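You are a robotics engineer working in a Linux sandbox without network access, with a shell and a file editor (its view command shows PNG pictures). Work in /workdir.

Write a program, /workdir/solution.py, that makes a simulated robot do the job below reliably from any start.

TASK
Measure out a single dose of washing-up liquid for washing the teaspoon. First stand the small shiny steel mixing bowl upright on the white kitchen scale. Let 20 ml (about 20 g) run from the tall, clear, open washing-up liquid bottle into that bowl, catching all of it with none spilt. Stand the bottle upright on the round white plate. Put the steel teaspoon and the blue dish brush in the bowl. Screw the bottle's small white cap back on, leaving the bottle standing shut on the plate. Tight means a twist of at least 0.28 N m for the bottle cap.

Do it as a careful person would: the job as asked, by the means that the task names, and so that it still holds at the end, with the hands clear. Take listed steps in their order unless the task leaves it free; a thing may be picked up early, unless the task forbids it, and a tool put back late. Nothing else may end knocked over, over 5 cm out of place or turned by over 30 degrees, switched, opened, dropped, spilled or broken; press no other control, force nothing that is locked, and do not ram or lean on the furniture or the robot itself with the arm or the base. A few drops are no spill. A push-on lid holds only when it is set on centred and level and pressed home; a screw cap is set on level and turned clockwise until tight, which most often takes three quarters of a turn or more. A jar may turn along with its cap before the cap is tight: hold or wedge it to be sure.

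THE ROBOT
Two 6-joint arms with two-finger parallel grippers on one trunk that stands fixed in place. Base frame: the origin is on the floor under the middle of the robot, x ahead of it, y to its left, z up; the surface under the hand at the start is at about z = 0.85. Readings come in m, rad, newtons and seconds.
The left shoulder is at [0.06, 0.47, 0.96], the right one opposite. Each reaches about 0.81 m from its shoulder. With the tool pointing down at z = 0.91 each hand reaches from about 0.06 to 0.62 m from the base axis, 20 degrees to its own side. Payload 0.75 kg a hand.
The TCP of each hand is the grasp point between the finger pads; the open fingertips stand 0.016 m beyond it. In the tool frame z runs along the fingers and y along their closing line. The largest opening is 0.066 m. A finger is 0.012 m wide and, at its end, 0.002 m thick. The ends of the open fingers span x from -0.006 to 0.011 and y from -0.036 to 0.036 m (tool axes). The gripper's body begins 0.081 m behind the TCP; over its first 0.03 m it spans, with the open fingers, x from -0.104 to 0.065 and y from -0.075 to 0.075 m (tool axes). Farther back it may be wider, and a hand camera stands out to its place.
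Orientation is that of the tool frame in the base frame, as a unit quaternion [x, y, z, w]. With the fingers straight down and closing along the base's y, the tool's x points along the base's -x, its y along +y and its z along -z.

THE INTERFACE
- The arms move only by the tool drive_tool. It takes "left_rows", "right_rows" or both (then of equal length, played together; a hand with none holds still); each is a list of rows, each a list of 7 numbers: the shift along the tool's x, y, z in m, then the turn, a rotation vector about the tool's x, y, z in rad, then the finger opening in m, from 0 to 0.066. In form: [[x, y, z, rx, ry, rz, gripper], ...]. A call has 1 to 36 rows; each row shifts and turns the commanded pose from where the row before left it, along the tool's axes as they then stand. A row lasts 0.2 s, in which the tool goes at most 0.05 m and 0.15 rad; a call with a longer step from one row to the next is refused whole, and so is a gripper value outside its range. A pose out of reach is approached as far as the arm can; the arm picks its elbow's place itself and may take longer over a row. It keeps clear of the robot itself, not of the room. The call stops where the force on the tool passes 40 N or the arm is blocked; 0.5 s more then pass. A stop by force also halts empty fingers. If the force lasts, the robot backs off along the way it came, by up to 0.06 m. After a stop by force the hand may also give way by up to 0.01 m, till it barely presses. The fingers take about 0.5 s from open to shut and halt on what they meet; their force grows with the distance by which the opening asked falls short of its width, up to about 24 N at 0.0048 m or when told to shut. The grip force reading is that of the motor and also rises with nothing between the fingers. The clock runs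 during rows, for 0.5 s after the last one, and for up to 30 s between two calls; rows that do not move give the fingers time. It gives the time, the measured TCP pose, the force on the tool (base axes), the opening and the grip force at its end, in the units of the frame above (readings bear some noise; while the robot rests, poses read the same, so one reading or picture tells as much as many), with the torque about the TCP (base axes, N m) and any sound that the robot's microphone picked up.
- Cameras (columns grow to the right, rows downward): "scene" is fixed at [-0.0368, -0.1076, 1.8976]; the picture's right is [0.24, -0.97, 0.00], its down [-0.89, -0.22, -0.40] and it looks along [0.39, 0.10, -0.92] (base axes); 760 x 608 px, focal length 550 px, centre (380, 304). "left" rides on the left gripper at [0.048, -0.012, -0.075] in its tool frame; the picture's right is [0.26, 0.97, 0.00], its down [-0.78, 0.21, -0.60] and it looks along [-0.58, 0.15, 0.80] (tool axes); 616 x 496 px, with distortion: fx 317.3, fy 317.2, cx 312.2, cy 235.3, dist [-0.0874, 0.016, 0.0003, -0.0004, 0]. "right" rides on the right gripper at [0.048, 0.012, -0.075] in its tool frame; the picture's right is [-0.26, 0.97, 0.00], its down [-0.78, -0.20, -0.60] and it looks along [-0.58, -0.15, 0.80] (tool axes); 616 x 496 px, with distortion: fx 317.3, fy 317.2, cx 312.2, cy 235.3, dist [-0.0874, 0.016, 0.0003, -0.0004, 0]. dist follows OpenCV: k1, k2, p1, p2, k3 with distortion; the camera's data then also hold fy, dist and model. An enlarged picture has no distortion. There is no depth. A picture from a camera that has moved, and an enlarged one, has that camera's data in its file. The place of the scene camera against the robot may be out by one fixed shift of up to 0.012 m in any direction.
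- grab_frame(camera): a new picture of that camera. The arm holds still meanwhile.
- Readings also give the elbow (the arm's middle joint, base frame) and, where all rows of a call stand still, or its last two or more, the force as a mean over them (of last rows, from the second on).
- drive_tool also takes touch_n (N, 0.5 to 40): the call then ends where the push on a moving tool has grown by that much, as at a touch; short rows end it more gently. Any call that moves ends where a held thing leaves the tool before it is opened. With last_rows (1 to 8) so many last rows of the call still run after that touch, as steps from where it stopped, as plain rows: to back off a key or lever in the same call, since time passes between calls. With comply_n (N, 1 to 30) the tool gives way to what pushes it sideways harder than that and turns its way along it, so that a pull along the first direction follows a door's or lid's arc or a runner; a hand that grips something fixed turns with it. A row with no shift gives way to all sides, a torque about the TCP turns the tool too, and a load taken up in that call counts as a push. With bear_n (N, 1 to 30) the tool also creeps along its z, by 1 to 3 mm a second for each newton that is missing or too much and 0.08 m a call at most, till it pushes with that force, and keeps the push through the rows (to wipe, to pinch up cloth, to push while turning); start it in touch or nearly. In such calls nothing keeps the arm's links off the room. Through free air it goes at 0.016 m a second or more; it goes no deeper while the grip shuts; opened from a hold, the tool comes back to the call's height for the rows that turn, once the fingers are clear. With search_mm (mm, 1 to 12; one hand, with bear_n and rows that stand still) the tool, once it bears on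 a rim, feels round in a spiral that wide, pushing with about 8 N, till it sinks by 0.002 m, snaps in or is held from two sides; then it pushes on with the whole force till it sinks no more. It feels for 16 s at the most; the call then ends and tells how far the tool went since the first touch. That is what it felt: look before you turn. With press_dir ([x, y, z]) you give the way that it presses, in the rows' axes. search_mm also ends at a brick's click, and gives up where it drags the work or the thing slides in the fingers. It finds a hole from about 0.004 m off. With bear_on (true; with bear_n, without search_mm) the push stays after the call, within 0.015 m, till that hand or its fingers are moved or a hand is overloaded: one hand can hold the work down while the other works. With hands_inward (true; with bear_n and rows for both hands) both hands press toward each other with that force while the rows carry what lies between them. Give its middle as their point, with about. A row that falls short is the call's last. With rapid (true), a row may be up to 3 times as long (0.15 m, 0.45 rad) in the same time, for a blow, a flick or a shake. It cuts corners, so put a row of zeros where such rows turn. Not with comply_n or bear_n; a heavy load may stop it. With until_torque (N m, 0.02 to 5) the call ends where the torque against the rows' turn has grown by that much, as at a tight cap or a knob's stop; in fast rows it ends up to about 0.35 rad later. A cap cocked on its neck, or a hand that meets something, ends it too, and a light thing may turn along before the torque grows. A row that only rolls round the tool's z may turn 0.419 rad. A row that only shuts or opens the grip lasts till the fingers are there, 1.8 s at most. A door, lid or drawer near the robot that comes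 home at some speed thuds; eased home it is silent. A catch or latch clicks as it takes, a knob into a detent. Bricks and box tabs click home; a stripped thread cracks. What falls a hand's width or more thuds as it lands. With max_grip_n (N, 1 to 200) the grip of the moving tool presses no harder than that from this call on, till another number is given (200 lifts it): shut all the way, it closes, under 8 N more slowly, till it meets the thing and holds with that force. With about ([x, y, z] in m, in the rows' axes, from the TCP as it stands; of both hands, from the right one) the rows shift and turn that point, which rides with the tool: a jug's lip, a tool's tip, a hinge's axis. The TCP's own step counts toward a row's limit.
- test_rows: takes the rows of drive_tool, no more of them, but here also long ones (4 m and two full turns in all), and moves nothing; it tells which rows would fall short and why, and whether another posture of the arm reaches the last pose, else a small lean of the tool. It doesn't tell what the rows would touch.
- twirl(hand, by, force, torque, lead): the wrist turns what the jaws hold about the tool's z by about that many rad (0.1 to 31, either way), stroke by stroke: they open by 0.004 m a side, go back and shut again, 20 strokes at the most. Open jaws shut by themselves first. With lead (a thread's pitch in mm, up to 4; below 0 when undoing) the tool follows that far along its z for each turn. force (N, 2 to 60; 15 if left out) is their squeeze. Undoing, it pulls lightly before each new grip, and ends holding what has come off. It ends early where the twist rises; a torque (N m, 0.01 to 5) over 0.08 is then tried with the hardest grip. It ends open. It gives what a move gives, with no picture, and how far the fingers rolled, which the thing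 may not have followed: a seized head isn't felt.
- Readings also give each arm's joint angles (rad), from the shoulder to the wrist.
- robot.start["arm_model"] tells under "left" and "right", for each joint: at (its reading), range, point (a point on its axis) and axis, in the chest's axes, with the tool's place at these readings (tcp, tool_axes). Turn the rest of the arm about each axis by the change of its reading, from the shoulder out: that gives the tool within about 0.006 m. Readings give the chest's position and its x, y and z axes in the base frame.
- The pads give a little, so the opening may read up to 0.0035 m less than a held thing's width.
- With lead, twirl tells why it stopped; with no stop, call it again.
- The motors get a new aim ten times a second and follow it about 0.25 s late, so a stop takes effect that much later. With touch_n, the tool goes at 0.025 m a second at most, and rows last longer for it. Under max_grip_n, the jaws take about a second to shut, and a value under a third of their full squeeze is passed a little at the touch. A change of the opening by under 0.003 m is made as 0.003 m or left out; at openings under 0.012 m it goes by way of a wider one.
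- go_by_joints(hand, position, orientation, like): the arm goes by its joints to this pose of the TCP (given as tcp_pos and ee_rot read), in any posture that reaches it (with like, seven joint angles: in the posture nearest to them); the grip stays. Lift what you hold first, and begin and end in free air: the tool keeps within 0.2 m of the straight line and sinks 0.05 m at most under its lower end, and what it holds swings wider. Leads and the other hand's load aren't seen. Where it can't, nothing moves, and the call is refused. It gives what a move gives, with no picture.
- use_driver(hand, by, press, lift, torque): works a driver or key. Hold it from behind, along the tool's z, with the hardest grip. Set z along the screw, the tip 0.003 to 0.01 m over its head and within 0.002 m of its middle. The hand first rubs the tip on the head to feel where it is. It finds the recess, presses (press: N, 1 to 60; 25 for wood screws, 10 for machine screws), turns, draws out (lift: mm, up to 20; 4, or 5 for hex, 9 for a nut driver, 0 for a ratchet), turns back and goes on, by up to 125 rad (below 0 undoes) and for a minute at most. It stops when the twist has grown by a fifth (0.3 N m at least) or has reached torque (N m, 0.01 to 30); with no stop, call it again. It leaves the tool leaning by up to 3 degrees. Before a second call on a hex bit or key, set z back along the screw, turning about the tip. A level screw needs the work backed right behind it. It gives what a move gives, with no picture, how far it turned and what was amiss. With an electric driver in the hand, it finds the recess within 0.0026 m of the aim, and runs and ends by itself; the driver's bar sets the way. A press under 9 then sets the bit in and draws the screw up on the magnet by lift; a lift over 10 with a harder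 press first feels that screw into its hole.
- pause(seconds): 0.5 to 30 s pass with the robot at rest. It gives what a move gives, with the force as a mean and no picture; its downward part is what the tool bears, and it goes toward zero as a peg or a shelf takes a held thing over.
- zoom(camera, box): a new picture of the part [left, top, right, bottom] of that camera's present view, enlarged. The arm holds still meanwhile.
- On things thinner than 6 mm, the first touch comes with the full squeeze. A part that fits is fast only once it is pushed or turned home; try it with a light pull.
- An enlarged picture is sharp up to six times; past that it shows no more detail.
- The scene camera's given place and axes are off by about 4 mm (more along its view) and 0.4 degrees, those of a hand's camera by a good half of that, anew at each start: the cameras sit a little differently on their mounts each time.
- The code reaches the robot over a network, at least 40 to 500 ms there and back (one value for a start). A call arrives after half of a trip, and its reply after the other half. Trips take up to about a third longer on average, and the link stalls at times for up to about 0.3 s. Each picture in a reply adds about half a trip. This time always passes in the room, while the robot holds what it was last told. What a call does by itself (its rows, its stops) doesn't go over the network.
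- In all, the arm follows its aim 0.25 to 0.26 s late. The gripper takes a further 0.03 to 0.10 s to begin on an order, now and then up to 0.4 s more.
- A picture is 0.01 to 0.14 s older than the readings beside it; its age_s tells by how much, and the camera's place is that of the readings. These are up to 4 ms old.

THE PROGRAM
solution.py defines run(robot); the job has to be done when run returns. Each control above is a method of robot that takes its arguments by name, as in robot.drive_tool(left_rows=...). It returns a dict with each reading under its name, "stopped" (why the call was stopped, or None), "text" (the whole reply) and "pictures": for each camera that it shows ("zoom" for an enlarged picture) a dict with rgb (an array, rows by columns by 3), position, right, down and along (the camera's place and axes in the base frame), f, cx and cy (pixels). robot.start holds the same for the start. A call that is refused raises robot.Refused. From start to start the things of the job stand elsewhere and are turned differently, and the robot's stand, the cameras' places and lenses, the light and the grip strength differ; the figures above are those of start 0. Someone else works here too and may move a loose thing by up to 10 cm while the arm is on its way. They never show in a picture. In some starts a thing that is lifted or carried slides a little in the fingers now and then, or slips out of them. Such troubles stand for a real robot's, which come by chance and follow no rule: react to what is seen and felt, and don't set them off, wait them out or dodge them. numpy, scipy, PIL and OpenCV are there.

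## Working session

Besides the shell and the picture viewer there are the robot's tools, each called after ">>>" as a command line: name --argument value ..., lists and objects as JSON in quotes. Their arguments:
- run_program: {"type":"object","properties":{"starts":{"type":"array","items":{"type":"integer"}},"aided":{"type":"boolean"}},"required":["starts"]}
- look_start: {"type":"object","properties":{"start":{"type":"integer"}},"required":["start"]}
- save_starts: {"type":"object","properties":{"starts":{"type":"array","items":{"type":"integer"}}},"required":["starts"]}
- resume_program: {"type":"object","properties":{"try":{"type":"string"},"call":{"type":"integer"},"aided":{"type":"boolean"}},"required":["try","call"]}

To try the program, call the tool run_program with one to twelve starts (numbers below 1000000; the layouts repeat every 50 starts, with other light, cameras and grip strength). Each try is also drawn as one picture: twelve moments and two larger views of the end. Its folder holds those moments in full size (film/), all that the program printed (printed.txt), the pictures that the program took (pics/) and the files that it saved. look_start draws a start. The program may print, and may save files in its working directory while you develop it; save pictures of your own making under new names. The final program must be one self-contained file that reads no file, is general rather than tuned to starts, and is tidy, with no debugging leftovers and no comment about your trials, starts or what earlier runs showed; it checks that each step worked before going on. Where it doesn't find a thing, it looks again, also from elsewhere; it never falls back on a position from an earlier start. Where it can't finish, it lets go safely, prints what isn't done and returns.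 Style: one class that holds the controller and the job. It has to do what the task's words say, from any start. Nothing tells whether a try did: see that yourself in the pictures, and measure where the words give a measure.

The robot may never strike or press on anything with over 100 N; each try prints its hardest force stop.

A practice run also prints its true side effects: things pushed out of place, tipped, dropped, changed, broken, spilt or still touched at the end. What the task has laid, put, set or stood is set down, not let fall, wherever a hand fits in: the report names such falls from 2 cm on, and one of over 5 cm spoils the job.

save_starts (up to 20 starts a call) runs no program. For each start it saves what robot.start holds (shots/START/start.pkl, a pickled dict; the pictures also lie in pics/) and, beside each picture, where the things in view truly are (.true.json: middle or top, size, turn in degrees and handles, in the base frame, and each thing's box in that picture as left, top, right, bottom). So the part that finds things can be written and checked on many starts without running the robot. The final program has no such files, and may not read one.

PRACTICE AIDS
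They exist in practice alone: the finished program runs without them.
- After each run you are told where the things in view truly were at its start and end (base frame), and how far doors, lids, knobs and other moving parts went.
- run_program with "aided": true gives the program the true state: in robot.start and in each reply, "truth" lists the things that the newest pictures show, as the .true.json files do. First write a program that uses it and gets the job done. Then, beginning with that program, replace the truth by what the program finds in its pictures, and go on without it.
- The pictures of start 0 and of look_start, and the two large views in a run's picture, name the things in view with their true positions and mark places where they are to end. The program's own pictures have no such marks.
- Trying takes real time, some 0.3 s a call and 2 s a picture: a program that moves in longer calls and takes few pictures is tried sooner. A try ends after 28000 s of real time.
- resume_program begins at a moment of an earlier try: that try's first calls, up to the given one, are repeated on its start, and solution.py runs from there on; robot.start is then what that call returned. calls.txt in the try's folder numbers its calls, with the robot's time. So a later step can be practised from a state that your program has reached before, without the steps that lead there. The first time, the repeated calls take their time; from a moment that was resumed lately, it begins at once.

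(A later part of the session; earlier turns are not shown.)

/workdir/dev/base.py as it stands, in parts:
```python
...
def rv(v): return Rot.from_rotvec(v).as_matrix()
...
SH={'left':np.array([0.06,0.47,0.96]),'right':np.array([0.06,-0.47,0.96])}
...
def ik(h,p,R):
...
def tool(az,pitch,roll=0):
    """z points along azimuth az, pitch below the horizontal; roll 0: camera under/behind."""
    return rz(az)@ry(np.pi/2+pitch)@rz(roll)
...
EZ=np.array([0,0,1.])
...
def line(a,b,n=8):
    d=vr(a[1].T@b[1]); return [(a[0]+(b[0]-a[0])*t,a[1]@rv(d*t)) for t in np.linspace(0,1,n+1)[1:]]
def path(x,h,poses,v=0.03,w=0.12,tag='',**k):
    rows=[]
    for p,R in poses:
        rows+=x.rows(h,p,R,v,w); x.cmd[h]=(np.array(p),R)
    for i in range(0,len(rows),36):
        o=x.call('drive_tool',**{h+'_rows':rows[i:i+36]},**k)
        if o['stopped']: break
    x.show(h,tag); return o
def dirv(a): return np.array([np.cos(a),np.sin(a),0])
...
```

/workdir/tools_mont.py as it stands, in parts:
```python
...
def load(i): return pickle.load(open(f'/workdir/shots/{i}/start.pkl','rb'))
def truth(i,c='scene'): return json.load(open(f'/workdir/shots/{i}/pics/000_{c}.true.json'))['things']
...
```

View /workdir/tmp/m.png

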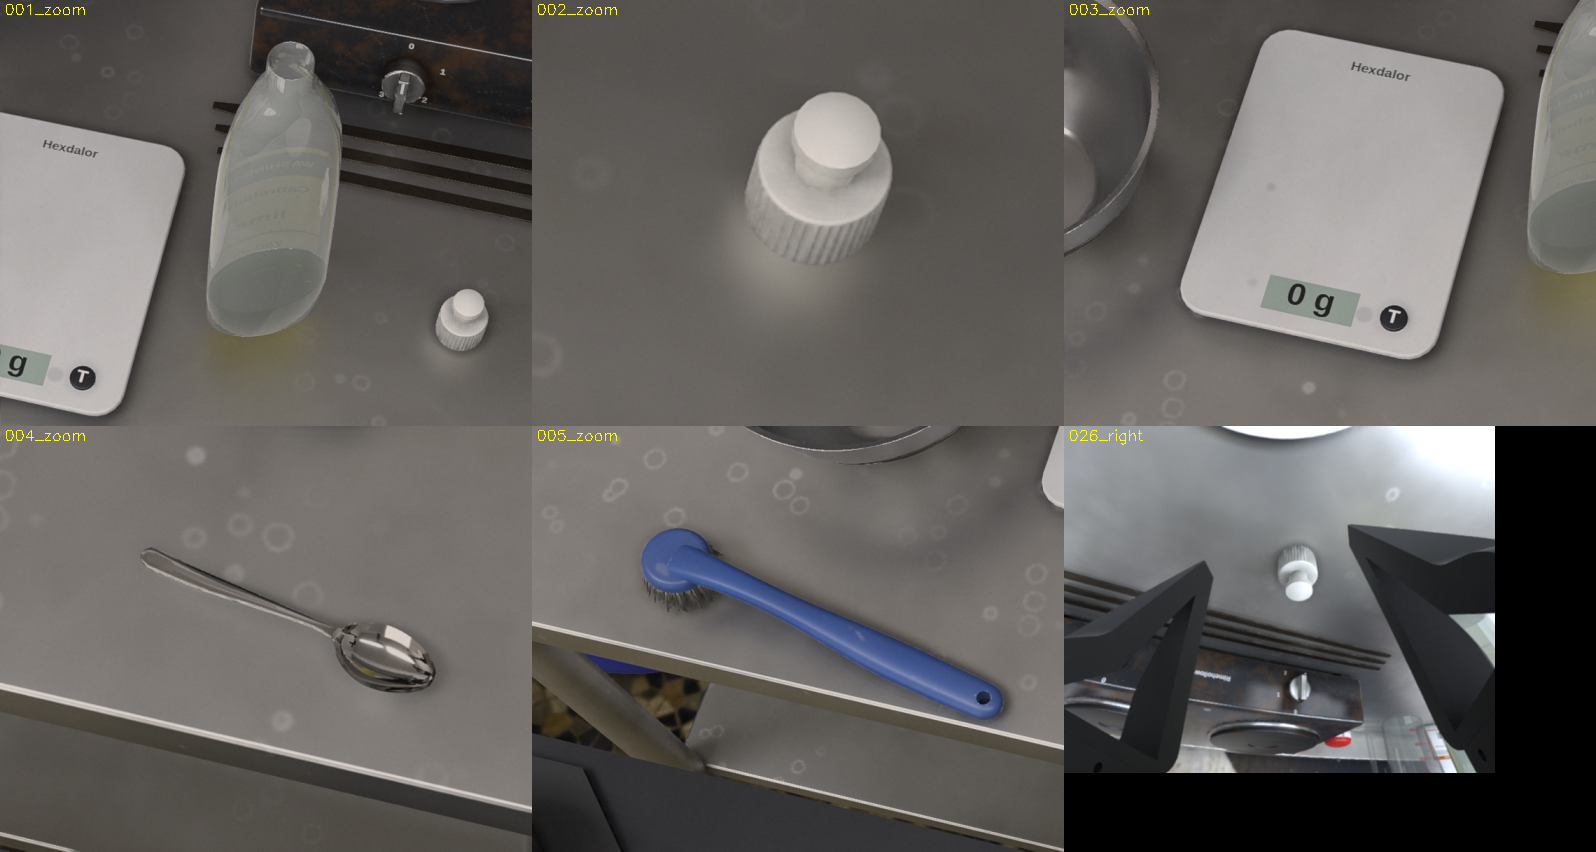

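```bash
cd /workdir && cat > tmp/a.py <<'E'
import pickle,numpy as np,sys,cv2
sys.path.insert(0,'/workdir')
from tools_mont import *
log=pickle.load(open('runs/008_start2/log.pkl','rb'))
im=np.full((700,1500,3),255,np.uint8)
for part in range(2):
    L=log[part*51:(part+1)*51]; c=np.array([l[1] for l in L]); m=np.array([l[2] for l in L])
    for j in range(6):
        x=(c[:,j]-c[0,j])*1e3; y=(m[:,j]-c[0,j])*1e3
        P=np.stack([125+250*j+x*2.5,220+350*part-y*2.5],1).astype(int)
        cv2.line(im,(125+250*j-100,220+350*part+100),(125+250*j+100,220+350*part-100),(200,200,200))
        for k,(a,b) in enumerate(zip(P[:-1],P[1:])):
            col=(255,0,0) if k<13 else (0,150,0) if k<34 else (0,0,255)
            cv2.line(im,tuple(map(int,a)),tuple(map(int,b)),col); cv2.circle(im,tuple(map(int,b)),2,col,-1)
cv2.imwrite('tmp/m.png',im)
D=[]
for i in range(40):
    t={a['name']:a for a in truth(i)}
    p=np.array(t['side plate']['centre'])[:2]; pan=np.array(t['kitchen scale pan']['top'])[:2]; b=t['washing-up liquid bottle']; c=np.array(b['centre'])[:2]
    S=np.array([.06,-.47]); rad=np.degrees(np.arctan2(*(c-S)[::-1]))
    D.append((i,np.linalg.norm(p-S),np.linalg.norm(p-[.06,.47]),np.linalg.norm(pan+[0,-.3]-S),np.linalg.norm(c-S),(b['yaw']-rad+90)%180-90,*(p-pan),*(c-pan)))
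for d in sorted(D,key=lambda d:d[1]): print('%2d plate %.3f L %.2f cap %.3f bottle %.2f yaw %4.0f | plate-pan %.3f %.3f bottle-pan %.3f %.3f'%d)
E
python3 tmp/a.py
```

```text
37 plate 0.299 L 0.89 cap 0.517 bottle 0.58 yaw   38 | plate-pan -0.174 -0.446 bottle-pan -0.002 -0.185
35 plate 0.326 L 0.81 cap 0.542 bottle 0.61 yaw  -61 | plate-pan -0.185 -0.412 bottle-pan -0.021 -0.163
17 plate 0.341 L 0.85 cap 0.496 bottle 0.49 yaw  -26 | plate-pan -0.152 -0.339 bottle-pan -0.077 -0.175
 0 plate 0.347 L 0.78 cap 0.542 bottle 0.62 yaw   77 | plate-pan -0.179 -0.383 bottle-pan -0.014 -0.163
33 plate 0.349 L 0.79 cap 0.542 bottle 0.56 yaw   56 | plate-pan -0.175 -0.386 bottle-pan -0.107 -0.152
 3 plate 0.351 L 0.88 cap 0.562 bottle 0.57 yaw  -60 | plate-pan -0.179 -0.417 bottle-pan -0.091 -0.152
38 plate 0.356 L 0.85 cap 0.562 bottle 0.61 yaw  -14 | plate-pan -0.185 -0.390 bottle-pan 0.016 -0.232
20 plate 0.356 L 0.77 cap 0.542 bottle 0.54 yaw   88 | plate-pan -0.180 -0.367 bottle-pan -0.093 -0.189
19 plate 0.358 L 0.87 cap 0.562 bottle 0.52 yaw  -84 | plate-pan -0.179 -0.400 bottle-pan -0.174 -0.144
32 plate 0.359 L 0.79 cap 0.542 bottle 0.61 yaw   73 | plate-pan -0.163 -0.385 bottle-pan 0.002 -0.183
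36 plate 0.362 L 0.86 cap 0.562 bottle 0.56 yaw  -40 | plate-pan -0.178 -0.392 bottle-pan -0.053 -0.220
18 plate 0.362 L 1.00 cap 0.542 bottle 0.57 yaw   54 | plate-pan -0.146 -0.479 bottle-pan -0.011 -0.212
15 plate 0.363 L 0.85 cap 0.562 bottle 0.66 yaw   40 | plate-pan -0.180 -0.385 bottle-pan 0.041 -0.168
21 plate 0.366 L 0.81 cap 0.562 bottle 0.55 yaw   84 | plate-pan -0.196 -0.348 bottle-pan -0.111 -0.156
 5 plate 0.370 L 0.81 cap 0.585 bottle 0.58 yaw  -32 | plate-pan -0.191 -0.399 bottle-pan -0.093 -0.191
25 plate 0.375 L 0.97 cap 0.542 bottle 0.63 yaw   13 | plate-pan -0.135 -0.450 bottle-pan 0.035 -0.168
29 plate 0.376 L 0.82 cap 0.562 bottle 0.49 yaw  -56 | plate-pan -0.182 -0.353 bottle-pan -0.165 -0.195
10 plate 0.377 L 0.88 cap 0.542 bottle 0.45 yaw  -58 | plate-pan -0.154 -0.361 bottle-pan -0.191 -0.171
 4 plate 0.380 L 0.89 cap 0.542 bottle 0.48 yaw   10 | plate-pan -0.100 -0.463 bottle-pan -0.194 -0.188
12 plate 0.382 L 0.81 cap 0.585 bottle 0.58 yaw   57 | plate-pan -0.184 -0.387 bottle-pan -0.127 -0.159
 8 plate 0.382 L 0.70 cap 0.542 bottle 0.63 yaw  -52 | plate-pan -0.202 -0.306 bottle-pan 0.030 -0.191
24 plate 0.383 L 0.82 cap 0.562 bottle 0.65 yaw  -72 | plate-pan -0.174 -0.353 bottle-pan 0.025 -0.171
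26 plate 0.388 L 0.87 cap 0.629 bottle 0.66 yaw   68 | plate-pan -0.198 -0.446 bottle-pan -0.022 -0.200
 9 plate 0.393 L 0.79 cap 0.611 bottle 0.58 yaw   71 | plate-pan -0.185 -0.417 bottle-pan -0.120 -0.215
14 plate 0.394 L 0.86 cap 0.585 bottle 0.65 yaw  -81 | plate-pan -0.147 -0.431 bottle-pan -0.001 -0.176
28 plate 0.398 L 0.79 cap 0.611 bottle 0.70 yaw   84 | plate-pan -0.179 -0.416 bottle-pan -0.009 -0.147
 7 plate 0.407 L 0.89 cap 0.629 bottle 0.52 yaw  -19 | plate-pan -0.175 -0.451 bottle-pan -0.223 -0.195
39 plate 0.409 L 0.85 cap 0.629 bottle 0.54 yaw   70 | plate-pan -0.188 -0.415 bottle-pan -0.170 -0.217
22 plate 0.411 L 0.83 cap 0.629 bottle 0.58 yaw    8 | plate-pan -0.195 -0.398 bottle-pan -0.154 -0.178
 6 plate 0.417 L 0.75 cap 0.585 bottle 0.58 yaw  -75 | plate-pan -0.186 -0.325 bottle-pan -0.138 -0.147
23 plate 0.423 L 0.76 cap 0.611 bottle 0.63 yaw   40 | plate-pan -0.173 -0.381 bottle-pan -0.039 -0.217
16 plate 0.425 L 0.91 cap 0.607 bottle 0.46 yaw   11 | plate-pan -0.152 -0.415 bottle-pan -0.215 -0.241
34 plate 0.432 L 0.87 cap 0.607 bottle 0.58 yaw   66 | plate-pan -0.161 -0.370 bottle-pan -0.111 -0.167
30 plate 0.436 L 0.74 cap 0.611 bottle 0.69 yaw   29 | plate-pan -0.176 -0.357 bottle-pan -0.006 -0.161
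 2 plate 0.439 L 0.75 cap 0.611 bottle 0.67 yaw   -1 | plate-pan -0.165 -0.366 bottle-pan -0.044 -0.163
13 plate 0.444 L 0.97 cap 0.607 bottle 0.57 yaw   57 | plate-pan -0.120 -0.465 bottle-pan -0.128 -0.160
 1 plate 0.451 L 0.97 cap 0.607 bottle 0.69 yaw  -16 | plate-pan -0.114 -0.460 bottle-pan 0.045 -0.195
31 plate 0.452 L 0.73 cap 0.585 bottle 0.69 yaw   -1 | plate-pan -0.169 -0.291 bottle-pan 0.040 -0.164
11 plate 0.475 L 0.84 cap 0.607 bottle 0.67 yaw   37 | plate-pan -0.134 -0.326 bottle-pan -0.014 -0.148
27 plate 0.488 L 0.92 cap 0.629 bottle 0.70 yaw  -37 | plate-pan -0.092 -0.445 bottle-pan -0.015 -0.149
```

View /workdir/tmp/m.png

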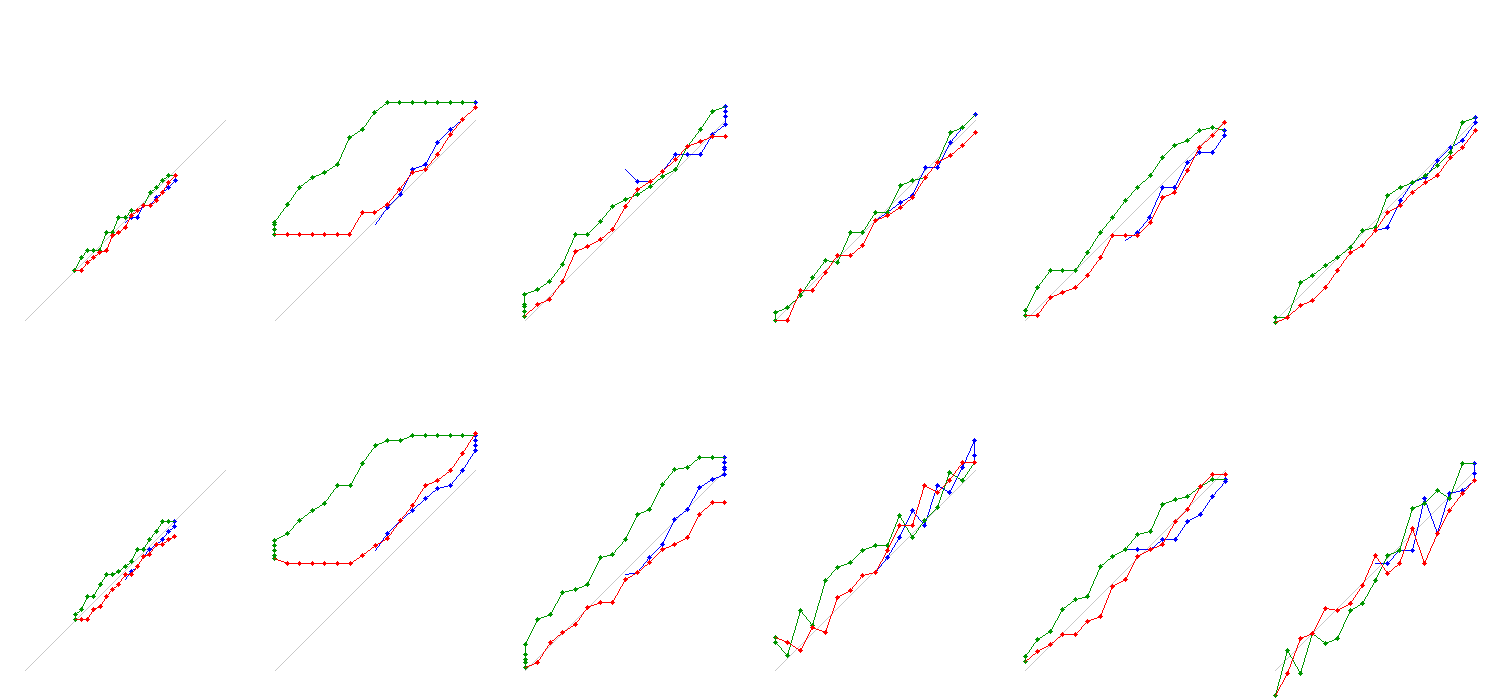

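```bash
cd /workdir && cut -c1-230 runs/006_start22/printed.txt | tail -32; cat runs/006_start22/calls.txt | cut -c1-120 | tail -8; python3 - <<'E'
import pickle
s=pickle.load(open('/workdir/shots/0/start.pkl','rb'))
print(s['text'][:1500] if 'text' in s else s.keys())
print(s['arm_model']['right'])
print({k:v for k,v in s['pictures']['right'].items() if k!='rgb'})
E
```

```text
   truth {'name': 'washing-up liquid bottle', 'centre': [0.464, -0.058, 0.997], 'yaw': -126.0, 'tilt': 0, 'foot_top_z': [0.85, 1.143]}
[40.50 real 1.2] shut right p [ 0.4693 -0.0506  0.9938] dp [  0.1922  -1.9653 -12.24  ] dR [-1.05  1.07 -0.26] F [-2.8, -4.0, 0.7] T [0.16, -0.17, 0.15] gap 0.0382 24.8 q [ 0.72  0.43  1.94 -0.3  -0.82  0.21] 
   truth {'name': 'washing-up liquid bottle', 'centre': [0.454, -0.052, 0.997], 'yaw': -126.0, 'tilt': 2, 'foot_top_z': [0.85, 1.145]}
[43.00 real 2.5] lift right p [ 0.4698 -0.0499  1.0497] dp [  1.0977   1.6279 -35.3   ] dR [-2.63  2.66  0.22] F [0.9, -0.1, -12.0] T [0.26, -0.21, 0.16] gap 0.0382 25.4 q [ 0.72  0.29  1.88 -0.42 -0.57  0.36] 
   truth {'name': 'washing-up liquid bottle', 'centre': [0.456, -0.052, 1.054], 'yaw': -127.0, 'tilt': 3, 'foot_top_z': [0.905, 1.204]}
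ik [array([ 0.7622,  0.7255,  1.0796, -1.9577,  0.564 ,  2.02  ]), array([ 0.7622,  0.7255,  1.0796,  1.1839, -0.564 , -1.1216])] [array([ 0.7634,  0.8904,  0.8956, -1.9286,  0.5581,  0.4152]), array([ 0.7634,  0.8904,  0.8956,  1
[45.70 real 2.9] upright right p [ 0.6421 -0.0531  1.0571] dp [  0.5332  -1.4316 -17.9   ] dR [-1.17  1.57  0.14] F [-16.3, -16.8, 0.2] T [-0.08, 0.07, 0.36] gap 0.0382 24.6 q [ 0.76  0.74  1.1   1.19 -0.56 -1.13] 
   truth {'name': 'washing-up liquid bottle', 'centre': [0.627, -0.049, 1.063], 'yaw': -168.0, 'tilt': 3, 'foot_top_z': [0.916, 1.211]}
[49.70 real 3.7] 70 right p [ 0.6596 -0.0246  1.0306] dp [  0.1925  -1.592  -16.781 ] dR [-0.09  1.4  -0.1 ] F [-13.2, -12.6, 1.6] T [0.33, 0.06, -0.38] gap 0.0382 24.9 q [ 0.78  0.92  0.86  1.29 -0.56 -2.44] 
   truth {'name': 'washing-up liquid bottle', 'centre': [0.643, -0.018, 1.033], 'yaw': -166.0, 'tilt': 72, 'foot_top_z': [0.965, 1.102]}
[50.90 real 1.1] 76 right p [ 0.6569 -0.0258  0.9917] dp [ -3.6033   1.6027 -10.4956] dR [-0.04  1.27  0.16] F [3.4, 4.3, 4.1] T [0.14, 0.26, 0.32] gap 0.0382 24.6 q [ 0.78  0.95  0.93  1.12 -0.59 -2.36] 
   truth {'name': 'washing-up liquid bottle', 'centre': [0.64, -0.019, 0.994], 'yaw': -165.0, 'tilt': 78, 'foot_top_z': [0.939, 1.049]}
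[52.50 real 0.9] 78 right p [ 0.6584 -0.0281  0.9883] dp [ -2.3844   0.4303 -18.9291] dR [-0.31  1.41  0.31] F [2.5, 2.4, 0.0] T [0.11, -0.28, -0.23] gap 0.0382 24.6 q [ 0.77  0.95  0.93  1.12 -0.59 -2.39] 
   truth {'name': 'washing-up liquid bottle', 'centre': [0.642, -0.021, 0.99], 'yaw': -165.0, 'tilt': 80, 'foot_top_z': [0.941, 1.039]}
[55.50 real 0.9] 80 right p [ 0.6588 -0.0289  0.9857] dp [ -2.2229   0.5867 -26.6001] dR [-1.09  1.86  0.25] F [-1.3, 0.6, -3.1] T [0.16, -0.16, -0.28] gap 0.0382 24.5 q [ 0.77  0.95  0.94  1.13 -0.58 -2.44] 
   truth {'name': 'washing-up liquid bottle', 'centre': [0.642, -0.022, 0.988], 'yaw': -165.0, 'tilt': 82, 'foot_top_z': [0.945, 1.03]}
[58.50 real 0.9] 82 right p [ 0.659  -0.0288  0.9845] dp [ -2.2184   1.4709 -32.9024] dR [-1.33  2.19  0.34] F [-2.2, -0.7, -4.5] T [0.07, -0.21, -0.25] gap 0.0382 24.9 q [ 0.77  0.95  0.94  1.14 -0.58 -2.49] 
   truth {'name': 'washing-up liquid bottle', 'centre': [0.643, -0.022, 0.987], 'yaw': -165.0, 'tilt': 84, 'foot_top_z': [0.95, 1.024]}
[61.80 real 1.1] 84 right p [ 0.6599 -0.0302  0.9851] dp [ -1.4707   0.6817 -37.4298] dR [-1.59  2.66 -0.15] F [-3.7, -2.4, -4.1] T [0.16, 0.09, 0.0] gap 0.0382 25.2 q [ 0.77  0.95  0.93  1.17 -0.58 -2.56] 
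   truth {'name': 'washing-up liquid bottle', 'centre': [0.644, -0.023, 0.988], 'yaw': -165.0, 'tilt': 87, 'foot_top_z': [0.957, 1.019]}
[64.80 real 0.9] 86 right p [ 0.6603 -0.0305  0.9852] dp [ -1.1796   0.8186 -42.476 ] dR [-2.03  2.73 -0.1 ] F [-7.5, -6.0, -6.6] T [0.0, -0.24, -0.28] gap 0.0382 24.9 q [ 0.77  0.95  0.92  1.18 -0.57 -2.61] 
   truth {'name': 'washing-up liquid bottle', 'centre': [0.644, -0.023, 0.988], 'yaw': -165.0, 'tilt': 89, 'foot_top_z': [0.964, 1.013]}
[67.80 real 4.3] 88 right p [ 0.6607 -0.0304  0.9867] dp [ -0.845    1.1809 -46.1349] dR [-2.4   3.28 -0.25] F [-6.5, -4.8, -6.8] T [-0.01, -0.25, -0.27] gap 0.0382 25.1 q [ 0.77  0.95  0.92  1.21 -0.57 -2.68] 
   truth {'name': 'washing-up liquid bottle', 'centre': [0.645, -0.023, 0.99], 'yaw': -165.0, 'tilt': 91, 'foot_top_z': [0.965, 1.016]}
[71.00 real 6.6] 90 right p [ 0.6611 -0.0293  0.9887] dp [ -0.4668   2.3684 -49.3   ] dR [-2.24  3.19  0.25] F [4.7, 6.5, -9.1] T [0.1, -0.04, -0.2] gap 0.0382 25.0 q [ 0.77  0.95  0.91  1.21 -0.56 -2.71] 
   truth {'name': 'washing-up liquid bottle', 'centre': [0.645, -0.022, 0.992], 'yaw': -165.0, 'tilt': 93, 'foot_top_z': [0.961, 1.023]}
[74.20 real 7.1] 92 right p [ 0.6613 -0.0295  0.9907] dp [ -0.245    2.0809 -52.4651] dR [-2.84  3.19  0.13] F [-1.0, 0.0, -9.9] T [-0.01, -0.2, -0.23] gap 0.0382 25.1 q [ 0.77  0.94  0.91  1.23 -0.56 -2.77] 
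   truth {'name': 'washing-up liquid bottle', 'centre': [0.645, -0.023, 0.994], 'yaw': -165.0, 'tilt': 96, 'foot_top_z': [0.957, 1.031]}
[77.20 real 17.2] 94 right p [ 0.6625 -0.0293  0.9964] dp [  1.0204   2.0186 -51.924 ] dR [-3.15  3.17 -0.03] F [-2.2, -1.5, -8.1] T [-0.04, -0.22, -0.26] gap 0.0382 25.2 q [ 0.76  0.94  0.89  1.25 -0.55 -2.85] 
   truth {'name': 'washing-up liquid bottle', 'centre': [0.646, -0.022, 1.0], 'yaw': -165.0, 'tilt': 98, 'foot_top_z': [0.957, 1.042]}
[80.20 real 17.4] 96 right p [ 0.6633 -0.0296  1.0014] dp [  1.9293   1.2817 -52.0702] dR [-3.12  3.17 -0.31] F [-1.8, -1.3, -8.7] T [-0.06, -0.22, -0.27] gap 0.0381 24.6 q [ 0.76  0.94  0.88  1.29 -0.55 -2.92] 
   truth {'name': 'washing-up liquid bottle', 'centre': [0.647, -0.023, 1.005], 'yaw': -165.0, 'tilt': 100, 'foot_top_z': [0.957, 1.052]}
97 79.0 s pause
98 79.1 s zoom
99 79.3 s grab_frame
100 80.2 s drive_tool
101 80.3 s zoom
102 82.0 s pause
103 82.2 s zoom
104 82.3 s grab_frame
time_s: 0.0
left_tcp_pos: [0.3004, 0.4696, 1.1581]
left_ee_rot: [-0.001, 1.0, 0.001, -0.003]
left_wrist_force: [0.9, -0.3, 1.0]
left_ft_torque: [-0.03, -0.01, -0.01]
left_finger_gap: 0.066
left_grasp_force: 0.0
left_joint angles: [0.002, -0.337, 0.0, 1.585, -0.002, 1.901, 0.002]
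left_elbow: [0.017, 0.4701, 1.2631]
right_tcp_pos: [0.3004, -0.4701, 1.1581]
right_ee_rot: [0.003, 1.0, 0.001, -0.004]
right_wrist_force: [-0.5, -0.4, 0.6]
right_ft_torque: [-0.04, 0.02, 0.02]
right_finger_gap: 0.066
right_grasp_force: 0.2
right_joint angles: [-0.002, -0.335, 0.0, 1.585, 0.002, 1.901, 0.002]
right_elbow: [0.0168, -0.4699, 1.2631]
chest position: [-0.0, -0.0001, 0.9601]
chest axes: [[1.0, 0.0, 0.0], [0.0, 1.0, 0.0], [0.0, 0.0, 1.0]]
{'at': [-0.00175, -0.33598, 0.0, 1.58441, 0.00209, 1.90014, 0.00244], 'range': [[-3.05433, 3.05433], [-1.81514, 1.22173], [0.0, 0.0], [0.03491, 3.10669], [-3.05433, 3.05433], [-1.8326, 2.19911], [-3.05433, 3.05433]], 'point': [[0.06, -0.47, -0.048], [0.06, -0.47, 0.0], [0.06, -0.47, 0.0], [0.0173, -0.4699, 0.3029], [0.207, -0.4703, 0.3662], [0.3019, -0.4704, 0.3979], [0.3011, -0.4702, 0.2932]], 'axis': [[0.0, 0.0, 1.0], [0.0018, 1.0, 0.0], [0.0, 0.0, 0.0], [0.0018, 1.0, 0.0], [0.9485, -0.0017, 0.3168], [0.0011, 1.0, 0.002], [-0.007, 0.002, -1.0]], 'slides': [False, False, False, False, False, False, False], 'tcp': [0.3006, -0.47, 0.1982], 'tool_axes': [[-1.0, 0.0044, 0.0062], [0.0044, 1.0, 0.002], [-0.0062, 0.002, -1.0]]}
{'position': array([ 0.2536, -0.4574,  1.2335]), 'right': array([0.2599, 0.9656, 0.001 ]), 'down': array([ 0.7792, -0.2103,  0.5905]), 'along': array([ 0.5704, -0.1526, -0.8071]), 'f': 317.3, 'cx': 312.2, 'cy': 235.3, 'fy': 317.2, 'dist': array([-0.0874,  0.016 ,  0.0003, -0.0004,  0.    ]), 'model': 'radial', 'age_s': 0.1}
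```

View /workdir/runs/006_start22/film.png

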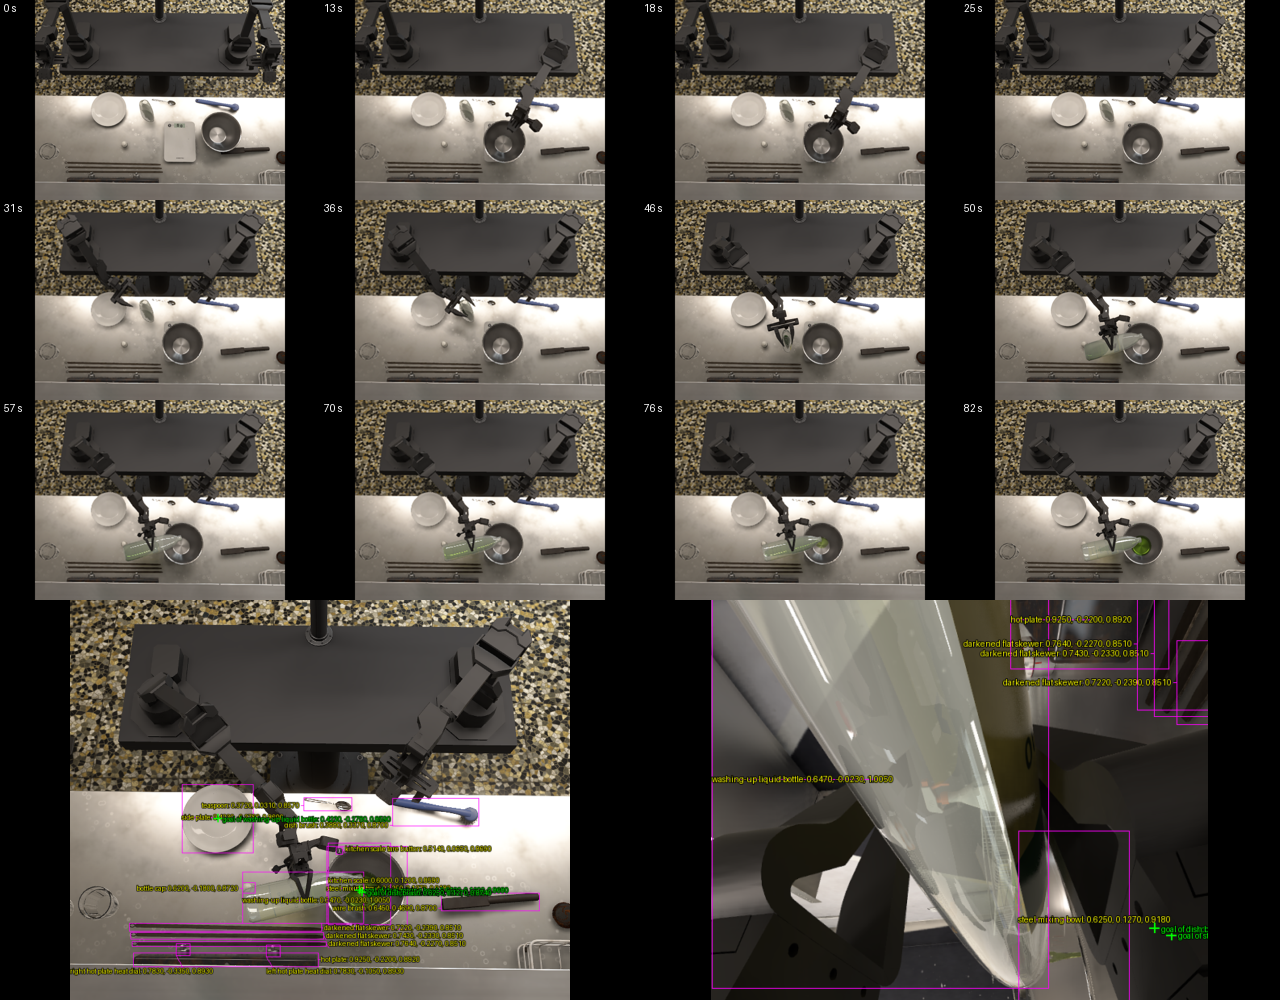

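```bash
cd /workdir && cat > tmp/a.py <<'E'
import sys; sys.path.insert(0,'/workdir/dev')
from base import *
h='right'
for pan in ([.518,.02],[.518,.12],[.568,.12],[.618,.02],[.618,.12],[.618,.17],[.568,.17]):
  for pitch in (0,10):
    res=[]
    for a in range(-10,50,3):
      for ps in (80,90,100):
        az=D(a); psi=az+D(ps); up=0.14
        S=SH[h][:2]; M=np.r_[np.array(pan)-0.03*dirv(psi)[:2]-0.015*dirv(az)[:2],1.02]
        ax=np.cross(EZ,dirv(psi)); q=None; best=None
        for th in range(80,125):
            Rr=rv(ax*D(th)); p=M-Rr@EZ*up; R=Rr@tool(az,D(pitch))
            s=[c for c in ik(h,p,R) if c[4]<0 and c[2]>0.45]
            if not s or s[0][5]>0: break
            best=(th,a,ps,s[0].round(2),p.round(3))
        if best: res.append(best)
    print(pan,pitch,max(res,key=lambda r:r[0]) if res else None, max([r[:2] for r in res if r[2]==90]))
E
python3 tmp/a.py
```

```text
[0.518, 0.02] 0 (124, -10, 100, array([ 0.93,  0.33,  1.79,  1.  , -1.05, -2.98]), array([ 0.503, -0.123,  1.098])) (124, 47)
[0.518, 0.02] 10 (124, -10, 100, array([ 0.96,  0.43,  1.69,  1.05, -1.25, -3.01]), array([ 0.503, -0.123,  1.098])) (124, 47)
[0.518, 0.12] 0 (124, 2, 100, array([ 0.94,  0.53,  1.44,  0.91, -0.82, -3.  ]), array([ 0.533, -0.023,  1.098])) (124, 47)
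[0.518, 0.12] 10 (124, 2, 100, array([ 0.98,  0.63,  1.34,  0.98, -1.02, -3.05]), array([ 0.533, -0.023,  1.098])) (124, 47)
[0.568, 0.12] 0 (124, 2, 100, array([ 0.86,  0.64,  1.26,  0.91, -0.72, -3.03]), array([ 0.583, -0.023,  1.098])) (124, 47)
[0.568, 0.12] 10 (124, 5, 100, array([ 0.87,  0.73,  1.15,  0.91, -0.86, -3.03]), array([ 0.591, -0.022,  1.098])) (124, 47)
[0.618, 0.02] 0 (124, -10, 100, array([ 0.76,  0.52,  1.46,  0.94, -0.85, -3.01]), array([ 0.603, -0.123,  1.098])) (124, 47)
[0.618, 0.02] 10 (124, -7, 100, array([ 0.77,  0.61,  1.37,  0.93, -0.99, -3.  ]), array([ 0.611, -0.124,  1.098])) (124, 47)
[0.618, 0.12] 0 (124, 5, 100, array([ 0.76,  0.78,  1.  ,  0.87, -0.53, -3.03]), array([ 0.641, -0.022,  1.098])) (116, 32)
[0.618, 0.12] 10 (124, 8, 100, array([ 0.78,  0.88,  0.87,  0.89, -0.66, -3.05]), array([ 0.648, -0.021,  1.098])) (111, 35)
[0.618, 0.17] 0 (117, 14, 100, array([ 0.75,  1.05,  0.54,  0.95, -0.3 , -3.02]), array([0.666, 0.025, 1.084])) (99, 23)
[0.618, 0.17] 10 (88, 17, 90, array([ 0.85,  1.14,  0.47,  1.53, -0.73, -3.05]), array([0.653, 0.003, 1.015])) (88, 17)
[0.568, 0.17] 0 (124, 11, 100, array([ 0.84,  0.81,  0.95,  0.86, -0.5 , -3.03]), array([0.606, 0.031, 1.098])) (113, 35)
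[0.568, 0.17] 10 (124, 17, 100, array([ 0.84,  0.92,  0.79,  0.83, -0.56, -2.99]), array([0.62 , 0.035, 1.098])) (107, 38)
```

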